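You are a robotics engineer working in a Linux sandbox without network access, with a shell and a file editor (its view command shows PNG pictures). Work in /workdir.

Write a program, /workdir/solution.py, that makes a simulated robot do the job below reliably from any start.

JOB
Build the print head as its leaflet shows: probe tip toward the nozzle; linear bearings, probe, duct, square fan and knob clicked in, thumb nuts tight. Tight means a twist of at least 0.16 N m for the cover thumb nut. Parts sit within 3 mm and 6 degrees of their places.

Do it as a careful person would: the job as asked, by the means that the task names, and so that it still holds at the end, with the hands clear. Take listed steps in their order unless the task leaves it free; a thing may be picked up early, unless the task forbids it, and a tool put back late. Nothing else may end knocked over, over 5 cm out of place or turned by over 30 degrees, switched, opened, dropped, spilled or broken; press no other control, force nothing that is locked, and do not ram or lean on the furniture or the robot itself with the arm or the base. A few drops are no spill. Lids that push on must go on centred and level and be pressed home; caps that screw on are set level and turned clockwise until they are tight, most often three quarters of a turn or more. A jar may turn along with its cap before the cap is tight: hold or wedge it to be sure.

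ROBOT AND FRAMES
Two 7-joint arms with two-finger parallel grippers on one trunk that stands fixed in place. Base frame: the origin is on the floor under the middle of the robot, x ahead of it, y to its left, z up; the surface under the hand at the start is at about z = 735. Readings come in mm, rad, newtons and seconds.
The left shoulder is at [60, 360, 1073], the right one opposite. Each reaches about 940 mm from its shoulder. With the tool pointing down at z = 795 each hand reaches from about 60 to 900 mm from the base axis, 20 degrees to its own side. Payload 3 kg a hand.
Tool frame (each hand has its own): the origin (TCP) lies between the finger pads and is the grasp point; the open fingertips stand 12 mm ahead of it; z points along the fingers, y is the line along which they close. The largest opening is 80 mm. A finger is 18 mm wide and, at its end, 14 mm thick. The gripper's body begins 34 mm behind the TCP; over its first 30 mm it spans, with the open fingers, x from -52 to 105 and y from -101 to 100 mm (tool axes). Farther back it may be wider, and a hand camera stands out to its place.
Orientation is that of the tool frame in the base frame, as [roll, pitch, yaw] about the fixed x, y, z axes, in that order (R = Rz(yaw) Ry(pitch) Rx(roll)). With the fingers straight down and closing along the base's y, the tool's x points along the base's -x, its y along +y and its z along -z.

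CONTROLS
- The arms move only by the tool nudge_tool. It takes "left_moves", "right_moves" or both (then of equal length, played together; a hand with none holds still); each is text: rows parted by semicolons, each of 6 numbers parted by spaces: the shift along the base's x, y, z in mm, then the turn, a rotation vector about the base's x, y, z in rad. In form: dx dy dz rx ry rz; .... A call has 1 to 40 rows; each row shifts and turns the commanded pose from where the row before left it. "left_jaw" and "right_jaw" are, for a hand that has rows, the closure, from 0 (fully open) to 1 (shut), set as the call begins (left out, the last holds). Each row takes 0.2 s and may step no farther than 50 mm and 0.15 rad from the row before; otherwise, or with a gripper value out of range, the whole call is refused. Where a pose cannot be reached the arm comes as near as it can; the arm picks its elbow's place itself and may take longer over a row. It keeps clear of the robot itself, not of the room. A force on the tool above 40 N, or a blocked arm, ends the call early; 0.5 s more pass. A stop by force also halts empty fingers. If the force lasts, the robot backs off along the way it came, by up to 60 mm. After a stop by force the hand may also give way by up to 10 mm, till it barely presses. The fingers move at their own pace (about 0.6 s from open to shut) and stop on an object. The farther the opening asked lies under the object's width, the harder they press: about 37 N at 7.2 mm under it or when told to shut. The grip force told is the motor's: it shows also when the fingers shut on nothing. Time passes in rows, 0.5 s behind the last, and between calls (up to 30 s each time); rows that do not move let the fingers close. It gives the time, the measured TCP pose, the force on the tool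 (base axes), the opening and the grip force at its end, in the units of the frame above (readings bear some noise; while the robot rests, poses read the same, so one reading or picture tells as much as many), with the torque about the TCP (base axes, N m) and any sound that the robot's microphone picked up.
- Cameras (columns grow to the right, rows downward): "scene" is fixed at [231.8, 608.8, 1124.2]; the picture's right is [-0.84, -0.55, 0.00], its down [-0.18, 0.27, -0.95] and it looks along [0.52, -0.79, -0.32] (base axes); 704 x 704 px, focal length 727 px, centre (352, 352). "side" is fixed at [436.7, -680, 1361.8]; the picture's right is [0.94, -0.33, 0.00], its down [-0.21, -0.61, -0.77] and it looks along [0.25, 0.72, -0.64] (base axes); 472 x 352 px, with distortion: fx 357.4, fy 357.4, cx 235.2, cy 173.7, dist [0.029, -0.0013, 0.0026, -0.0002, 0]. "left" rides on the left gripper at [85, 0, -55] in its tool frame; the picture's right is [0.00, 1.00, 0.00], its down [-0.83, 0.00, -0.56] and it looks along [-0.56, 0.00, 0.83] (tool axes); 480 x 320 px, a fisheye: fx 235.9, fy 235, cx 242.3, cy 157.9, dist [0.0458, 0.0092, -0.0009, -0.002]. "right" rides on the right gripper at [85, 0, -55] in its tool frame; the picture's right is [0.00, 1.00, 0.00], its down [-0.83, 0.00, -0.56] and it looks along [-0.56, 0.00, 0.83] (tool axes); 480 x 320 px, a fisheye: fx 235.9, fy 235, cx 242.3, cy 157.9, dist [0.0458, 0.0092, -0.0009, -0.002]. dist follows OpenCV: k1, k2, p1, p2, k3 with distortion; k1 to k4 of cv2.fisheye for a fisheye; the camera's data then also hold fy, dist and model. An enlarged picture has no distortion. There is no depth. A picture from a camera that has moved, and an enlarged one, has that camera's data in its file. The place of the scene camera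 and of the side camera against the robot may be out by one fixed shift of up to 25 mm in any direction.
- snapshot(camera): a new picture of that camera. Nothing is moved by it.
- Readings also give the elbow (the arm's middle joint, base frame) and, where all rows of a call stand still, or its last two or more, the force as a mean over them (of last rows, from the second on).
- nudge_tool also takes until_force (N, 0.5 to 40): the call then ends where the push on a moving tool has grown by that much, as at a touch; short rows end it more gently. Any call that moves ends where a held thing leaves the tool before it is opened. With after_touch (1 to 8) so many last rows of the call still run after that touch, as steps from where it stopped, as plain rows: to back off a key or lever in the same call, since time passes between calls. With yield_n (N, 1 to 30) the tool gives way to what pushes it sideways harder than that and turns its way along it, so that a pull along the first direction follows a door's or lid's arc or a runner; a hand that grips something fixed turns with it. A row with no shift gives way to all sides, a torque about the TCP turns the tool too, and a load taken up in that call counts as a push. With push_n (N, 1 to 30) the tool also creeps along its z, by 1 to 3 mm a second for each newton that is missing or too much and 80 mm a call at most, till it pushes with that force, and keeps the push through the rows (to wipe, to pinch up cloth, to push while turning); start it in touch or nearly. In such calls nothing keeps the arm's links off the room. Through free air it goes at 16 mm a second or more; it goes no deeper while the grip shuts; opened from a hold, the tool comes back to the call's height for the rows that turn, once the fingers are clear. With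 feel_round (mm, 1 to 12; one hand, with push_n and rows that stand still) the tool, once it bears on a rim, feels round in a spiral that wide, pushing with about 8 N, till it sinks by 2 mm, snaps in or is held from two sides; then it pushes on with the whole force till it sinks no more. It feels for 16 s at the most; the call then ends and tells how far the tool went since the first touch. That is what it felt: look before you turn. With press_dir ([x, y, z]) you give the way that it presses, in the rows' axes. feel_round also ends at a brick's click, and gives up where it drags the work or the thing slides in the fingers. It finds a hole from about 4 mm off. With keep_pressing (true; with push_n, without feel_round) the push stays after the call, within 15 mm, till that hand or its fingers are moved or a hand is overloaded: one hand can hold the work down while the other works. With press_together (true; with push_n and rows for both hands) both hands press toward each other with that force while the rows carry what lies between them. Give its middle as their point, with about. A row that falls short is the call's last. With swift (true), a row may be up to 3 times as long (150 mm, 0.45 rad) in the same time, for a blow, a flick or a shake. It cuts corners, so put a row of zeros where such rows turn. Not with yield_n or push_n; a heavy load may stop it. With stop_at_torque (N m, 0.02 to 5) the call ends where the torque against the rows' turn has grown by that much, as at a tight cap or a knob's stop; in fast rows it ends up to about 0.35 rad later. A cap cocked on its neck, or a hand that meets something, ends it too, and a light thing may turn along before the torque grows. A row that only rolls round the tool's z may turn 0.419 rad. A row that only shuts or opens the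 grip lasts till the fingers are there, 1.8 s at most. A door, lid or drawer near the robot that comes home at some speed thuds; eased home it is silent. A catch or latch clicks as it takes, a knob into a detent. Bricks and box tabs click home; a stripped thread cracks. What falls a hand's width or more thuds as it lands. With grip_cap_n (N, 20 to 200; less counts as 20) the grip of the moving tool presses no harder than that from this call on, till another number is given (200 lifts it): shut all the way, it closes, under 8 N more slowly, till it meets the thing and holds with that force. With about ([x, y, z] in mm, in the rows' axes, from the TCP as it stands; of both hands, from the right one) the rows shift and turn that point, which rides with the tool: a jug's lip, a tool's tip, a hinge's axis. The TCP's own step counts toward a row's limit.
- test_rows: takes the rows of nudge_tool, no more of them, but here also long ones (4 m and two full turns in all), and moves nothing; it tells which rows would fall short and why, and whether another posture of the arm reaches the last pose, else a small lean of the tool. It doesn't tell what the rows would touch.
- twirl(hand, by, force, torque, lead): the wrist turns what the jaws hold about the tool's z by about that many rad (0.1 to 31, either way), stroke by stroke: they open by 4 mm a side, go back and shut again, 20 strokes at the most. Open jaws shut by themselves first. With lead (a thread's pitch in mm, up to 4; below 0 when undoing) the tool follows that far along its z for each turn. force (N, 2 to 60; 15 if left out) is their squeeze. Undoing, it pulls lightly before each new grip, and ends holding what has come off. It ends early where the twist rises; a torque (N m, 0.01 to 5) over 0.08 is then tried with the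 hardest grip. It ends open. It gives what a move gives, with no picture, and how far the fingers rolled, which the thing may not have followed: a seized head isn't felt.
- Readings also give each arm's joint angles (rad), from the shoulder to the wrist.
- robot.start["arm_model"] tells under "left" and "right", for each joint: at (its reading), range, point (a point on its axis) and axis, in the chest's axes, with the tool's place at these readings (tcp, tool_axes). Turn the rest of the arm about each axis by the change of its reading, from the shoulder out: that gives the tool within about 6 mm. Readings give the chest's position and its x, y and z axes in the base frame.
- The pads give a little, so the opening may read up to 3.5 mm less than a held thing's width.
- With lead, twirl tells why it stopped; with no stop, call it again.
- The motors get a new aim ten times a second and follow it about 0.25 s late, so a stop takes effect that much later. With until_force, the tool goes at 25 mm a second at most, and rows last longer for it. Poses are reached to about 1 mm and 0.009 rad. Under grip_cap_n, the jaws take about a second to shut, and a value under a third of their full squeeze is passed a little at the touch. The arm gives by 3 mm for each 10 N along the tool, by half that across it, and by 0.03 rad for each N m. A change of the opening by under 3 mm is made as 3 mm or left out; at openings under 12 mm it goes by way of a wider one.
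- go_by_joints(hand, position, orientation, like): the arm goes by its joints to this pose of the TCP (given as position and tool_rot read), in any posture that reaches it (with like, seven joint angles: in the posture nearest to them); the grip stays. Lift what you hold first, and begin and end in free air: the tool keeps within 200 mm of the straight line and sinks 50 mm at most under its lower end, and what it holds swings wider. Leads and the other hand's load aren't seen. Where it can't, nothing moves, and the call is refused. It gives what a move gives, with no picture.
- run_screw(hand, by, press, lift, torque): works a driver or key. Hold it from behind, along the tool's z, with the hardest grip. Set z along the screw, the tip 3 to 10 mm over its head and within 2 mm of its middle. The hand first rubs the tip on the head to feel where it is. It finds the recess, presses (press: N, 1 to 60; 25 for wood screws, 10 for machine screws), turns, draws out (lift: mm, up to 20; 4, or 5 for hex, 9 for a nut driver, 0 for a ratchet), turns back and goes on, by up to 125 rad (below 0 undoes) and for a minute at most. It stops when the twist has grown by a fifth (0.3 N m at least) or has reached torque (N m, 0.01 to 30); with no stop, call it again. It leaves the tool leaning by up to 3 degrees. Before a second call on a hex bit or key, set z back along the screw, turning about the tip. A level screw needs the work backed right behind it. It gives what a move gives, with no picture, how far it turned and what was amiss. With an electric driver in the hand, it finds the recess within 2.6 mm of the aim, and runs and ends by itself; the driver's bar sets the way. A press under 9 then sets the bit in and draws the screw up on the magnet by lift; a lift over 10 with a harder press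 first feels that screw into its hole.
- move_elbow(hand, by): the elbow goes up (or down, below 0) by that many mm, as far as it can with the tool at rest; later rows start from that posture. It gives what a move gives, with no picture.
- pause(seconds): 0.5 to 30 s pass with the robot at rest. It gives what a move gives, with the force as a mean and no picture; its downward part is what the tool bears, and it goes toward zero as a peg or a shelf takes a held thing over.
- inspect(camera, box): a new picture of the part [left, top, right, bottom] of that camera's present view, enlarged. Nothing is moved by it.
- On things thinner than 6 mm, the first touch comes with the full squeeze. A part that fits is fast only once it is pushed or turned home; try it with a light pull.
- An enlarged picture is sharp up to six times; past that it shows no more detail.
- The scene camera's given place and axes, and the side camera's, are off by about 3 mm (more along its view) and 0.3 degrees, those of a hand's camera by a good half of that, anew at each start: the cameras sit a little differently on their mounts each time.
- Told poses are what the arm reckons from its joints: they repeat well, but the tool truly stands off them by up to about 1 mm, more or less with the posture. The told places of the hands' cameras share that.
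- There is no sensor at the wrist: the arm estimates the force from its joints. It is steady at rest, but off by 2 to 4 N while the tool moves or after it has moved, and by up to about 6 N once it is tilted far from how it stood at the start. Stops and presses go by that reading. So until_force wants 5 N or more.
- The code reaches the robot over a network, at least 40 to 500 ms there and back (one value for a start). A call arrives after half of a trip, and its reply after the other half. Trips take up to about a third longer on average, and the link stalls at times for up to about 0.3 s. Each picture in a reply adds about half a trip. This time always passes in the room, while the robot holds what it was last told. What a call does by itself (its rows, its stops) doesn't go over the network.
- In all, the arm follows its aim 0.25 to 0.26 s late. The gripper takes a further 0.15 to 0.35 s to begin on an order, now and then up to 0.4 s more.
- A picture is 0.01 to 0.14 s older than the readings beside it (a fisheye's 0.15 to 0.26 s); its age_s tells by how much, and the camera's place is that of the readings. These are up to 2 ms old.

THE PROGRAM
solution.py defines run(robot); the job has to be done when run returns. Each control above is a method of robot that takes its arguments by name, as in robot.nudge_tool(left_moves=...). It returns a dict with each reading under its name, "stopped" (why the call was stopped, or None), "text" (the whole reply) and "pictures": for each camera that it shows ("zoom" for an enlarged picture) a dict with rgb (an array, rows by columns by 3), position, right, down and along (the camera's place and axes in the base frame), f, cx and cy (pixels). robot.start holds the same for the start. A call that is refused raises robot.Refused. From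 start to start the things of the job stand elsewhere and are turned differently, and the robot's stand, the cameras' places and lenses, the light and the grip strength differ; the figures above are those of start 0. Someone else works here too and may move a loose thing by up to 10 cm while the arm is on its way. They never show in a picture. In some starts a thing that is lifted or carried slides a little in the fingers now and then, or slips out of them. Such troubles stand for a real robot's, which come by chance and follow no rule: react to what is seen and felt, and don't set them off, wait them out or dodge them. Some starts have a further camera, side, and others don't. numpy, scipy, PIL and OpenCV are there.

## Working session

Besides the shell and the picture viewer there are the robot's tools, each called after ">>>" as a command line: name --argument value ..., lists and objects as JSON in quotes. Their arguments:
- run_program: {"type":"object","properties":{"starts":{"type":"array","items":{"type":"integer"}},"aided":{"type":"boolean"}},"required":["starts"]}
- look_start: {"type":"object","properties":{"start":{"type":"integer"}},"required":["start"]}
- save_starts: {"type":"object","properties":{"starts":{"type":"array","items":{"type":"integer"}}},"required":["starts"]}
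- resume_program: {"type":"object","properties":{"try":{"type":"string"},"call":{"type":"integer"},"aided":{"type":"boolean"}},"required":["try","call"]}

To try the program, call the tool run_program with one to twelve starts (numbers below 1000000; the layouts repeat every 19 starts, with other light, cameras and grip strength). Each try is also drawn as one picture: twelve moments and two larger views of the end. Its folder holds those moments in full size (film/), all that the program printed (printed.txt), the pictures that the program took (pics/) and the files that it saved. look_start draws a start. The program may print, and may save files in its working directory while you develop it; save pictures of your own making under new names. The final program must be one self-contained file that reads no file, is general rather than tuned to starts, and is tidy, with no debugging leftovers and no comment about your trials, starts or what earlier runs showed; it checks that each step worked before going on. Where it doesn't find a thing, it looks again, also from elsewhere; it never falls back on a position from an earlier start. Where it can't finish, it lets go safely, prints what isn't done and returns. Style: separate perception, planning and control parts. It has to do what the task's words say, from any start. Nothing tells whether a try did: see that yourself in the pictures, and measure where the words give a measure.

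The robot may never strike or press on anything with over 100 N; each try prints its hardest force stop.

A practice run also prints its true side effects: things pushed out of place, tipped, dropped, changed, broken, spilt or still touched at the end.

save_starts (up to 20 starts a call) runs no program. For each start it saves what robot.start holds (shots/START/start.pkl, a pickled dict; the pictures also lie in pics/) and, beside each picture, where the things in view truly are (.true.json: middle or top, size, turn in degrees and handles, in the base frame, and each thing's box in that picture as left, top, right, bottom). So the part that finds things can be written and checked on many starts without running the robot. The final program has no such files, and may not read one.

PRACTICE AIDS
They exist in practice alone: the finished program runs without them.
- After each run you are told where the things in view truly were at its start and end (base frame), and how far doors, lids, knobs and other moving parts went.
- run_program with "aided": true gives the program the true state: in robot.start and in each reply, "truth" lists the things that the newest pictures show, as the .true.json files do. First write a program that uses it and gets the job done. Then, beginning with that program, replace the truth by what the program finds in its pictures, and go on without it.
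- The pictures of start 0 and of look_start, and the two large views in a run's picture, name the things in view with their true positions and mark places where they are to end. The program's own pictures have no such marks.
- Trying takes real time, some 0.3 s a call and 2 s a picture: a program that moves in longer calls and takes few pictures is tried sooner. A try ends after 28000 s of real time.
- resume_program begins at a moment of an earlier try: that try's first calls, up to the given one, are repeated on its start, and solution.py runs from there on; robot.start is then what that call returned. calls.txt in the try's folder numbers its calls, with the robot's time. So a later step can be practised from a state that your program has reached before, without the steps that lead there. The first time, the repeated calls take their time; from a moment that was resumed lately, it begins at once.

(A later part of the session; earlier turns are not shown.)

```bash
cd /workdir && cat src/34_bench.py src/40_reach.py src/42_plan.py
```

```text
LIKELY = 0.42   # the least score at which a part counts as seen


@lru_cache(maxsize=None)
def head_with(seats):
    """The carriage and the parts in these seats, as one kind of thing."""
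    things = [(CARRIAGE.shape, np.eye(4))] + [(seat.kind.shape, seat.pose) for seat in seats]
    return Kind('head', joined(things), 'teal', 1, []) if seats else CARRIAGE


@dataclass
class Bench:
    """What is known of the things on the table."""
    carriage: np.ndarray = None
    seated: list = field(default_factory=list)
    loose: list = field(default_factory=list)
    clutter: np.ndarray = field(default_factory=lambda: np.zeros((0, 3)))
    ground: list = field(default_factory=list)      # points where things were seen lying, so that there is table

    def open_seats(self):
        return [seat for seat in SEATS if seat not in self.seated]

    def mounted(self):
        return [(seat.kind.shape, self.carriage @ seat.pose) for seat in self.seated]

    def built(self):
        return [] if self.carriage is None else [(CARRIAGE.shape, self.carriage)] + self.mounted()

    def head(self):
        return head_with(tuple(self.seated))

    def obstacles(self, but=None):
        """Points on the kit's things."""
        things = [] if but is not None and but.kind is CARRIAGE else self.built()
        things += [(part.kind.shape, part.pose) for part in self.parts() if part is not but]
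        return np.concatenate([np.zeros((0, 3))] + [apply(T, outer_points(shape)) for shape, T in things])

    def note(self, found):
        """Takes in the sightings of one view. Of those that share a place, the most trusted stays."""
        before = list(self.loose)
        for new in found:
            if new.score < LIKELY or Sighting(CARRIAGE, self.carriage).covers(new.middle):
                continue
            old = next((old for old in before if old.kind is new.kind and np.linalg.norm(old.middle - new.middle) < 5), None)
            if old is None:
                self.loose.append(new)
                continue
            before.remove(old)
            old.views += 1
            if new.score > old.score:
                old.pose, old.score = new.pose, new.score
        kept = []
        for part in sorted(self.loose, key=lambda part: -part.trust):
            if not any(other.covers(part.middle, 5) or part.covers(other.middle, 5) for other in kept):
                kept.append(part)
        self.loose = kept

    def candidates(self, kind):
        return sorted((part for part in self.loose if part.kind is kind), key=lambda part: -part.trust)

    def parts(self):
        """The most trusted sightings, as many of each kind as are still to be mounted."""
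        wanted = [seat.kind for seat in self.open_seats()]
        return [part for kind in KINDS for part in self.candidates(kind)[:wanted.count(kind)]]

    def note_clutter(self, points):
        """Keeps those points that are not on the kit's own things."""
        things = [Sighting(CARRIAGE, self.carriage)] + self.parts()
        self.clutter = points[~np.any([thing.covers(points, 12) for thing in things], axis=0)]
        self.ground = np.concatenate([apply(thing.pose, thing.kind.shape.corners)[:, :2] for thing in things])


# =====================================================================================
# Planning
# =====================================================================================

DOWN = np.diag([-1.0, 1.0, -1.0])
WRIST_BACK, WRIST_ASIDE = 207.0, 88.0   # from the TCP to the wrist's centre
WRIST_NEAR, WRIST_FAR = 225.0, 708.0    # how far that centre may be from the shoulder
ROLL_SPARE = 0.12                       # what is left unused at each end of the last joint's range


def tool_pose(point, heading=0.0, lean=0.0):
    """The tool pointing down. At heading 0 the camera is on the robot's side; a lean above 0 raises the camera."""
    return pose(point, (0, 0, heading)) @ pose(turn=DOWN) @ pose(turn=(0, lean, 0))


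class Reach:
    """What one arm can reach, reckoned with the elbow up."""

    def __init__(self, chest, model):
        self.shoulder = apply(chest, model['point'][0])
        self.roll_sense = -np.sign(np.dot(model['axis'][-1], model['tool_axes'][2]))
        self.roll_middle = self.roll_sense * np.mean(model['range'][-1])
        self.roll_half = np.ptp(model['range'][-1]) / 2 - ROLL_SPARE

    def bearing(self, point):
        return np.arctan2(*(point - self.shoulder)[1::-1])

    def split(self, T):
        """A tool pose's heading, counted the way that the wrist can turn, and its lean as a rotation vector."""
        axis = -T[:3, 2]
        lean = unit(np.cross(UP, axis)) * np.arccos(np.clip(axis[2], -1, 1))
        heading = yaw_of(pose(turn=-lean) @ T @ pose(turn=DOWN))
        middle = self.bearing(T[:3, 3]) + self.roll_middle
        return middle + wrap(heading - middle), lean

    def margin(self, T):
        """How far a tool pose is within reach, in mm; the roll counts 100 mm a radian."""
        out = T[:3, :3].T @ (T[:3, 3] - WRIST_BACK * T[:3, 2] - self.shoulder)
        distance = np.hypot(np.hypot(out[0], out[1]) - WRIST_ASIDE, out[2])
        roll = wrap(np.arctan2(-out[1], -out[0]) - self.roll_middle)
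        return min(distance - WRIST_NEAR, WRIST_FAR - distance, 100 * (self.roll_half - abs(roll)))

    def path(self, A, B, step=45.0, turn=0.14):
        """Poses from A to B, the last being B."""
        (heading_a, lean_a), (heading_b, lean_b) = self.split(A), self.split(B)
        swing = 1.05 * np.hypot(heading_b - heading_a, np.linalg.norm(lean_b - lean_a)) + 0.3 * np.linalg.norm(lean_b - lean_a)
        count = int(max(1, np.ceil(gap_between(A, B) / step), np.ceil(swing / turn)))
        return [pose(A[:3, 3] + s * (B - A)[:3, 3], lean_a + s * (lean_b - lean_a))
                @ tool_pose((0, 0, 0), heading_a + s * (heading_b - heading_a)) for s in np.arange(1, count + 1) / count]

    def vantage(self, mount, target, distance, slant=0.3, swing=0.0):
        """A tool pose from which the camera looks at the target.

        As far as the reach allows, it looks `slant` off straight down, from `swing` off the shoulder's side.
        """
        squint = np.arctan2(-mount[0, 2], mount[2, 2])
        options = []
        for more_slant, more_swing, aside in itertools.product(np.arange(-0.6, 0.61, 0.1), np.arange(-1.5, 1.51, 0.3), (0.0, 0.25)):
            T = tool_pose((0, 0, 0), self.bearing(target) + swing + more_swing, squint - aside - slant - more_slant)
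            camera = T @ mount @ pose(turn=(aside, 0, 0))
            T = shifted(T, target - apply(camera, (0, 0, distance)))
            lacking = max(0.0, 20 - self.margin(T)) + max(0.0, TABLE_Z + 100 - T[2, 3])
            options.append((lacking + abs(more_slant) + 0.3 * abs(more_swing) + 0.5 * aside, T))
        return min(options, key=lambda option: option[0])[1]

    def overlook(self, mount, tool, target):
        """The tool pose, turned like `tool`, from which the camera has the target steeply below it."""
        options = []
        for distance, slant in itertools.product((180, 200), np.arange(0.25, 0.7, 0.05)):
            slant += max(0.0, -tool[2, 0])
            camera = target + distance * (np.cos(slant) * UP + np.sin(slant) * unit(tool[:3, 0] * (1, 1, 0)))
            T = shifted(tool, camera - (tool @ mount)[:3, 3])
            options.append(shifted(T, max(0.0, target[2] + 75 - T[2, 3], TABLE_Z + 95 - T[2, 3]) * UP))
        return max(options + [shifted(tool, 90 * UP)], key=lambda T: min(self.margin(T), 6))


@lru_cache(maxsize=None)
def outer_points(shape):
    """Points all over a shape's top and sides, for collision checks."""
    points = np.r_[shape.corners, shape.edge_points, shape.face_points[shape.face_normals[:, 2] > -0.5]]
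    points = points[np.argsort(-points[:, 2], kind='stable')]
    return points[np.unique(np.round(points / (2, 2, 5)), axis=0, return_index=True)[1]]


def hand_clearance(tool, opening, points, enough=20.0):
    """How far the hand stays from the points, and its camera from the table, up to `enough`."""
    local = apply(inverse(tool), points)
    gaps = [enough, apply(tool, HAND_CAMERA.corners)[:, 2].min() - TABLE_Z]
    for shape in (hand_shape(round(opening)), HAND_CAMERA):
        near = local[np.all((local > shape.low - enough) & (local < shape.high + enough), axis=1)]
        if len(near):
            gaps.append(shape.clearance(near).min())
    return min(gaps)


@dataclass(frozen=True)
class Hold:
    """A grip, with the side that the camera is on and the hand's lean."""
    grip: Grip
    flipped: bool
    lean: float

    @cached_property
    def tool(self):
        """The tool's pose in the part's frame."""
        dip = max(12 * np.cos(self.lean) + 6 * abs(np.sin(self.lean)), 9 * np.cos(self.lean) + 9 * abs(np.sin(self.lean)))
        heading = self.grip.closing - np.pi / 2 + np.pi * self.flipped
        return tool_pose((self.grip.x, self.grip.y, self.grip.tips + dip), heading, self.lean)


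LEANS = (0.0, 0.15, -0.15, 0.3, -0.3, 0.45, -0.45)
TAKE_PLAYS = (14.0, 6.0)    # how much wider than a part the fingers open to take it
PUT_PLAY = 4.0              # and to let it go


def holds_of(kind):
    flips = (False,) if kind.turns != 1 and all(grip.x == grip.y == 0 for grip in kind.grips) else (False, True)
    return [Hold(grip, flipped, lean) for grip in kind.grips for flipped in flips for lean in LEANS]


@dataclass
class Stance:
    """One way to have a hold at one place."""
    twin: np.ndarray    # which of the part's like poses it is for
    play: float
    cost: float


@dataclass
class Carry:
    """How one arm takes a part from one place to another."""
    side: str
    hold: Hold
    take: Stance
    put: Stance
    cost: float


def round_about(points, place, radius):
    return points[np.linalg.norm((points - place)[:, :2], axis=1) < radius]


class Planner:
    """Chooses arms, holds, ways and free places."""

    def __init__(self, reaches, bench):
        self.reaches, self.bench = reaches, bench
        self.failed = []    # the arm and hold of each carry that went wrong in this step

    def pose_cost(self, side, tool, opening, obstacles, clutter, room):
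        """How awkward a tool pose is; infinite if it is impossible. `room` is the clearance wished for."""
        reach = self.reaches[side]
        margin = min(reach.margin(tool), reach.margin(shifted(tool, 60 * UP)))
        clearance = hand_clearance(tool, opening, obstacles, room) if margin > 4 else 0
        if clearance <= 0:
            return np.inf
        crowding = 1 - max(-8, hand_clearance(tool, opening, clutter, 16)) / 16
        return 2 * (1 - clearance / room) ** 2 + np.exp(-margin / 15) + 2.5 * crowding ** 2

    def stances(self, kind, T, obstacles, plays, room, among=None):
        """For each arm and hold, the best way to hold a part that is at T."""
        near = [round_about(points, T[:3, 3], 200) for points in (obstacles, self.bench.clutter)]
        best = {}
        for side, hold in itertools.product(self.reaches, holds_of(kind)) if among is None else among:
            for extra, play in enumerate(plays):
                costs = [self.pose_cost(side, T @ twin @ hold.tool, hold.grip.width + play, *near, room) for twin in kind.twins]
                if min(costs) < np.inf:
                    best[side, hold] = Stance(kind.twins[np.argmin(costs)], play, min(costs) + extra)
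                    break
        return best

    def best_carry(self, takes, puts):
        carries = [Carry(side, hold, takes[side, hold], put, hold.grip.cost + 3 * abs(hold.lean) + takes[side, hold].cost
                         + put.cost + 0.3 * self.failed.count((side, hold)) ** 2)
                   for (side, hold), put in puts.items() if (side, hold) in takes]
        return min(carries, key=lambda carry: carry.cost, default=None)

    def takes(self, part, T=None, among=None):
        return self.stances(part.kind, part.pose if T is None else T, self.bench.obstacles(but=part), TAKE_PLAYS, 12.0, among)

    def puts(self, part, seat):
        target = shifted(self.bench.carriage @ seat.pose, seat.slide * UP)
        return self.stances(part.kind, target, self.bench.obstacles(but=part), (PUT_PLAY,), 2.0)

    def carry_to_seat(self, part, seat):
        puts = self.puts(part, seat)
        return self.best_carry(self.takes(part, among=puts), puts)

    def carry_to_table(self, part, target):
        takes = self.takes(part)
        return self.best_carry(takes, self.takes(part, target, takes))

    def free_places(self, part, wish, keep_off=np.zeros((0, 3)), count=3):
        """A few places on the table with room for a part. wish(place) is what else speaks against a place."""
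        low, high = self.bench.ground.min(0), self.bench.ground.max(0)
        places = np.stack(np.meshgrid(np.arange(low[0], high[0], 15), np.arange(low[1], high[1], 15)), -1).reshape(-1, 2)
        places = places[Delaunay(self.bench.ground).find_simplex(places) >= 0]
        things = np.r_[self.bench.obstacles(but=part), self.bench.clutter, keep_off]
        room = cKDTree(things[:, :2]).query(places)[0] - part.kind.shape.radius
        places, room = lay(places[room > 8], TABLE_Z), room[room > 8]
        chosen = []
        for k in np.argsort([wish(place) - min(gap, 45) / 15 for place, gap in zip(places, room)]):
            if len(chosen) < count and all(np.linalg.norm(places[k] - other) > 60 for other in chosen):
                chosen.append(places[k])
        return chosen

    def stretch(self, place):
        """How much the arms have to stretch for a place on the table, from 0 up."""
        margins = [reach.margin(tool_pose(place + 30 * UP, reach.bearing(place))) for reach in self.reaches.values()]
        return sum(max(0.0, 1 - margin / 65) ** 2 for margin in margins)

    def relay(self, part, takes, seat=None, keep_off=np.zeros((0, 3))):
        """The cost, pose and carry for laying a part on a free place, from which it can go on to its seat."""
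        puts = seat and self.puts(part, seat)
        options = []
        for place in self.free_places(part, lambda place: 2 * self.stretch(place) + np.linalg.norm(place - part.middle) / 400, keep_off):
            for yaw in part.kind.yaws(np.pi / 4):
                target = level_pose(*place, yaw) @ level_pose(*-part.kind.shape.middle[:2])
                stances = self.takes(part, target)
                legs = [self.best_carry(takes, stances)] + ([self.best_carry(stances, puts)] if seat else [])
                if all(legs):
                    options.append((sum(leg.cost for leg in legs), target, legs[0]))
        return min(options, key=lambda option: option[0], default=(np.inf, None, None))

    def handy_pose(self):
        """A pose for the carriage that both arms reach well, with few parts in the way."""
        now = self.bench.carriage
        table, clutter = Delaunay(self.bench.ground), cKDTree(np.r_[self.bench.clutter, np.zeros((1, 3))][:, :2])
        options = []
        for shift in shift_grid(160, 10):
            place = (now[:3, 3] + shift) * (1, 1, 0) + TABLE_Z * UP
            cost = 25 * self.stretch(place) + np.linalg.norm(shift) / 100
            if cost < 5 and table.find_simplex(place[:2]) >= 0 and clutter.query(place[:2])[0] > 105:
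                for turn in (-0.4, -0.2, 0.0, 0.2, 0.4):
                    T = level_pose(*place, yaw_of(now) + turn)
                    options.append((cost + abs(turn) + len(self.in_the_way(T)), T))
        return min(options, key=lambda option: option[0], default=(0, None))[1]

    def in_the_way(self, carriage):
        outline = Sighting(CARRIAGE, carriage)
        return [part for part in self.bench.parts() if outline.covers(apply(part.pose, part.kind.shape.corners), 22).any()]

    def way(self, side, start, goal, opening, load=None, but=None):
        """Goals that lead up, across and down, as low as the things on the table allow. `load` are points in the tool's frame."""
        obstacles = np.r_[self.bench.obstacles(but), self.bench.clutter]
        for height in np.r_[np.arange(min(start[2, 3], goal[2, 3]), TABLE_Z + 180, 12), TABLE_Z + 180]:
            goals = [shifted(T, max(0.0, height - T[2, 3]) * UP) for T in (start, goal)]
            if all(passes(T, obstacles, opening, load) for T in self.reaches[side].path(*goals, 20.0, 0.2)[:-1]):
                break
        return goals + [goal]

    def upright_at(self, side, point, heading, obstacles):
        """The best pose for shut fingers that point down at a point, and its cost."""
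        poses = [tool_pose(point + 12 * UP, heading + turn, lean) for turn in np.arange(-3.1, 3.15, 0.1) for lean in LEANS[:3]]
        near = [round_about(points[points[:, 2] > point[2] + 1], point, 160) for points in (obstacles, self.bench.clutter)]
        costs = [self.pose_cost(side, T, 0, *near, 4.0) + 0.2 * abs(self.reaches[side].split(T)[0] - heading)
                 + 5 * (np.pi - tilt_of(T)) for T in poses]
        return poses[np.argmin(costs)], min(costs)

    def stroke(self, side, point, opening):
        """The widest range of headings through which an upright tool can turn at a point: its high and low end."""
        reach = self.reaches[side]
        headings = reach.bearing(point) + reach.roll_middle + np.arange(-2.6, 2.61, 0.1)
        clutter = round_about(self.bench.clutter, point, 150)
        for room in (8, 0, -100):
            poses = [tool_pose(point, heading) for heading in headings]
            free = [reach.margin(T) > 4 and hand_clearance(T, opening, clutter) > room for T in poses]
            runs = [[heading for heading, _ in run] for ok, run in itertools.groupby(zip(headings, free), lambda pair: pair[1]) if ok]
            widest = max(runs, key=len, default=[0.0])
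            if len(widest) > 15:
                break
        return widest[-1], widest[0]


def passes(tool, obstacles, opening, load):
    if load is not None:
        points = apply(tool, load)
        if np.all((obstacles > points.min(0) - 12) & (obstacles < points.max(0) + 12), axis=1).any():
            return False
    return hand_clearance(tool, opening, obstacles[obstacles[:, 2] > tool[2, 3] - 60], 14.0) >= 14
```

```bash
cd /workdir && cat src/50_arm.py src/55_hands.py
```

```text
# =====================================================================================
# Control
# =====================================================================================

FULL_OPENING = 80.0


class Trouble(Exception):
    """A step did not go as it should."""


class CarriageLost(Trouble):
    """The carriage is not where it was."""


def as_rows(start, poses):
    steps = [np.r_[(B - A)[:3, 3], turn_between(A, B)] for A, B in zip([start] + poses, poses)]
    return '; '.join(' '.join(f'{value:.5f}' for value in step) for step in steps)


class Arm:
    """One arm with its gripper and camera.

    `tool` is the measured pose and `aim` the commanded one, round which the measured pose scatters.
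    """

    def __init__(self, robot, side):
        self.robot, self.side = robot, side
        start = robot.start
        self.reach = Reach(pose(start['chest position'], np.array(start['chest axes']).T), start['arm_model'][side])
        self.sounds = []
        self.read(start)
        self.lens = View(start['pictures'][side])
        self.mount = inverse(self.tool) @ self.lens.told
        self.mount_error = np.eye(4)
        self.usual_table = None
        outward = np.sign(self.reach.shoulder[1])
        self.rest = tool_pose(self.reach.shoulder + (290, 210 * outward, -30), 0.3 * outward)

    def read(self, reply):
        turn = Rotation.from_euler('xyz', reply[f'{self.side}_tool_rot']).as_matrix()
        self.aim = self.tool = pose(reply[f'{self.side}_position'], turn)
        self.twist = reply[f'{self.side}_moment'][2]
        self.opening = reply[f'{self.side}_grip_width']
        self.squeeze = reply[f'{self.side}_gripper_force']
        self.elbow = reply[f'{self.side}_elbow']
        self.stopped = reply.get('stopped')
        if reply.get('heard'):
            self.sounds.append(reply['heard'])

    @property
    def is_holding(self):
        return self.opening > 2 and self.squeeze > 8

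    def is_at(self, goal):
        return gap_between(self.tool, goal) < 2.5 and angle_between(self.tool, goal) < 0.03

    def nudge(self, poses, opening=None, **options):
        """Sends the tool through the poses. Tells whether it was stopped on the way."""
        if opening is not None:
            options[f'{self.side}_jaw'] = float(np.clip(1 - opening / FULL_OPENING, 0, 1))
        options[f'{self.side}_moves'] = as_rows(self.aim, poses)
        self.read(self.robot.nudge_tool(**options))
        if not self.stopped:
            self.aim = poses[-1]
        return bool(self.stopped)

    def go(self, *goals, step=45.0, opening=None):
        """Moves through free air by way of the goals."""
        legs = [(A, B) for A, B in zip([self.aim, *goals], goals) if not np.allclose(A, B)]
        poses = [T for A, B in legs for T in self.reach.path(A, B, step)] or [goals[-1]]
        for first in range(0, len(poses), 40):
            leg = poses[first:first + 40]
            self.nudge(leg, opening)
            for lagging in (True, False, True):
                if not self.stopped and not self.is_at(leg[-1]) and gap_between(self.tool, leg[-1]) < 20:
                    self.aim = self.aim if lagging else self.tool
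                    self.nudge(self.reach.path(self.aim, leg[-1], step))
            if self.stopped or not self.is_at(leg[-1]):
                self.aim = self.tool
                raise Trouble(f"the {self.side} hand {self.stopped or 'fell short'}")
            self.aim = blend(self.aim, self.tool, 0.1)

    def settle(self, goal, within=0.3, tries=3):
        """Comes down on the goal, and again till the tool is centred on it."""
        for _ in range(tries):
            self.go(shifted(goal, 7 * UP), goal, step=4.0)
            miss = (self.tool - goal)[:3, 3]
            self.aim = blend(self.aim, self.tool, 0.6)
            if np.hypot(miss[0], miss[1]) < within and angle_between(self.tool, goal) < 0.007:
                break

    def lower(self, goal, force, step=1.5):
        """Goes down to the goal unless the push grows by `force` first. Tells whether it touched."""
        over = shifted(goal, max(0.0, self.aim[2, 3] - goal[2, 3] - 0.5) * UP)
        step = max(step, gap_between(over, goal) / 36)
        touched = self.nudge([over] + self.reach.path(over, goal, step), until_force=force)
        level = shifted(goal, (self.tool - goal)[2, 3] * UP)
        if touched and self.is_at(level):
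            self.aim = level
        elif not touched and not self.is_at(goal):
            self.nudge([level])
        return touched

    def rise(self, by, step=15.0):
        self.go(shifted(self.aim, max(by, 0.0) * UP), step=step)

    def open(self, opening):
        self.nudge([self.aim], opening)

    def roll(self, point, heading, opening=None):
        """Brings the upright tool to a point and turns it to a heading."""
        headings = np.linspace(self.heading, heading, int(abs(heading - self.heading) / 0.35) + 2)[1:]
        if self.nudge([tool_pose(point, h) for h in headings], opening) and gap_between(self.tool, pose(point)) > 10:
            raise Trouble(f'the {self.side} hand {self.stopped}')

    @property
    def heading(self):
        return self.reach.split(self.aim)[0]

    def unwind(self):
        """Brings the elbow back up if it has swung out to the side."""
        bearing = self.reach.bearing(self.tool[:3, 3])
        if abs((self.elbow - self.reach.shoulder) @ (-np.sin(bearing), np.cos(bearing), 0)) > 80:
            self.read(self.robot.move_elbow(hand=self.side, by=300))

    def view(self, picture, blockers=()):
        blockers = [(hand_shape(round(self.opening)), self.tool), *blockers]
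        return View(picture, self.mount_error, blockers, self.tool @ self.mount, self.usual_table)

    def snapshot(self):
        return self.view(self.robot.snapshot(camera=self.side)['pictures'][self.side])

    def look(self, point, radius, blockers=()):
        """An enlarged picture of what lies within `radius` of a point."""
        local = apply(inverse(self.tool @ self.mount), point)
        size = self.lens.size
        half = min(max(radius * self.lens.focal[0] / np.linalg.norm(local), size[0] / 12), size[1] / 2)
        middle = np.clip(self.lens.to_pixels(local), half, size - half)
        box = [int(round(v)) for v in (*(middle - half), *(middle + half))]
        return self.view(self.robot.inspect(camera=self.side, box=box)['pictures']['zoom'], blockers)


TILE_SPACING = np.array([170.0, 200.0, 0.0])
CALIBRATION_VIEWS = ((0.1, 0.0), (0.65, 1.0), (0.7, -0.5), (0.5, -2.0))     # slant and swing


class Scout:
    """Moves the arms over the table, one at a time, and keeps what is known of it up to date."""

    def __init__(self, robot):
        self.robot = robot
        self.arms = {side: Arm(robot, side) for side in ('left', 'right')}
        self.arm = self.arms['left']
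        self.bench = Bench()
        self.planner = Planner({side: arm.reach for side, arm in self.arms.items()}, self.bench)
        self.surveys = 0

    def use(self, side):
        """Makes one arm the working one, with the other out of its way."""
        for arm in self.arms.values():
            if arm.side != side:
                self.park(arm)
        self.arm = self.arms[side]

    def use_nearest(self, point):
        self.use(min(self.arms.values(), key=lambda arm: np.linalg.norm(arm.reach.shoulder - point) - 60 * (arm is self.arm)).side)

    def park(self, arm):
        if gap_between(arm.tool, arm.rest) > 20:
            self.arm = arm
            arm.rise(TABLE_Z + 130 - arm.aim[2, 3], 45)
            self.travel(arm.rest, FULL_OPENING)
            arm.unwind()

    def travel(self, goal, opening=None, load=None, but=None):
        arm = self.arm
        arm.go(*self.planner.way(arm.side, arm.aim, goal, opening or arm.opening, load, but), opening=opening)

    def look_from_above(self, point, radius, distance=380, slant=0.3, swing=0.0, blockers=()):
        arm = self.arm
        for farther in (0, 40, 80, 120):
            goal = arm.reach.vantage(arm.mount, point, distance + farther, slant, swing * arm.reach.roll_sense)
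            if hand_clearance(goal, arm.opening, self.bench.clutter) > 15:
                break
        self.travel(goal)
        return arm.look(point, radius, blockers)

    def carriage_places(self):
        """Where to look for the carriage: where it last was, where teal showed at the start, then all over."""
        if self.bench.carriage is not None:
            yield self.bench.carriage[:3, 3]
        views = [View(picture) for picture in self.robot.start['pictures'].values()]
        seen = sorted((spot for view in views for spot in spots(view, CARRIAGE)), key=lambda spot: np.hypot(*spot[:2]))
        yield from [spot for spot in seen if spot[0] > 250 and np.hypot(*spot[:2]) < 900][:3]
        yield from (np.array([x, y, TABLE_Z]) for x in (420, 660) for y in (0, 260, -260))

    def find_carriage(self):
        head = self.bench.head()
        for place in self.carriage_places():
            for radius in (210, 140):
                found = sight_carriage(self.look_from_above(place, radius), head, place)
                place = found.pose[:3, 3]
                if found.score > 0.5:
                    self.bench.carriage = found.pose
                    return
                if found.score == 0:
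                    break
        raise Trouble('the carriage was not found')

    def calibrate(self, side):
        """Finds how an arm's camera truly sits."""
        self.use(side)
        self.find_carriage()
        arm, middle = self.arm, self.bench.carriage[:3, 3] + 15 * UP
        views = [self.look_from_above(middle, 105, 270, slant, swing) for slant, swing in CALIBRATION_VIEWS]
        pads = arm.look(arm.tool[:3, 3], 58)
        pads.blockers = []
        error, carriage = calibrate(views, self.bench.carriage, pads, arm.tool, arm.opening)
        for view in views:
            view.camera = view.told @ error
        if min(score(view, CARRIAGE.shape, carriage) for view in views) < 0.45:
            raise Trouble('the views of the carriage do not agree')
        arm.mount_error, arm.usual_table, self.bench.carriage = error, views[0].table_colour, carriage

    def survey(self, kinds=KINDS):
        """Looks over the table round the carriage, from other places each time."""
        first = not len(self.bench.ground)
        self.surveys += 1
        rows, columns = (3, 4) if self.surveys % 2 else (4, 5)
        middle = self.bench.carriage[:3, 3] - (40, 0, 0)
        wide = []
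        for k, column in enumerate(np.arange(columns) - (columns - 1) / 2):
            for row in (np.arange(rows) - (rows - 1) / 2) * (-1) ** k:
                place = middle + TILE_SPACING * (row, column, 0)
                self.use_nearest(place)
                view = self.look_from_above(place, 135, slant=0.4 if first else 0.25)
                self.bench.note([found for kind in kinds for found in sightings(view, kind)])
                if first:
                    wide.append(self.arm.snapshot())
        if first:
            self.bench.note_clutter(clutter_in(wide, self.bench.carriage[:3, 3]))

    def seek(self, kind, place, radius=140):
        """Looks for a part round the place where it last was."""
        place = np.array([*place[:2], TABLE_Z])
        self.bench.note(sightings(self.look_from_above(place, radius, slant=0.2, blockers=self.bench.built()), kind))

    def confirm(self, part):
        """Takes a second look at a part that has been seen only once, and so may be a mere picture of one."""
        self.use_nearest(part.middle)
        view = self.look_from_above(part.middle, part.kind.shape.radius + 50, slant=0.1)
        self.bench.loose.remove(part)
        again = sight(view, part.kind, apply(part.pose, cue_of(part.kind)[0]))
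        if again.score > LIKELY and np.linalg.norm(again.middle - part.middle) < 5:
            again.views = 2
            self.bench.note([again])
        else:
            self.bench.note([found for found in sightings(view, part.kind) if found.score > part.score])

    def locate(self, kind):
        """A loose part of this kind, seen from two sides."""
        for search_again in (False, True, True):
            if search_again:
                self.survey({seat.kind for seat in self.bench.open_seats()})
            for _ in range(6):
                parts = self.bench.candidates(kind)
                if not parts:
                    break
                if parts[0].views > 1:
                    return parts[0]
                self.confirm(parts[0])
        raise Trouble(f'no {kind.name} was found')
```

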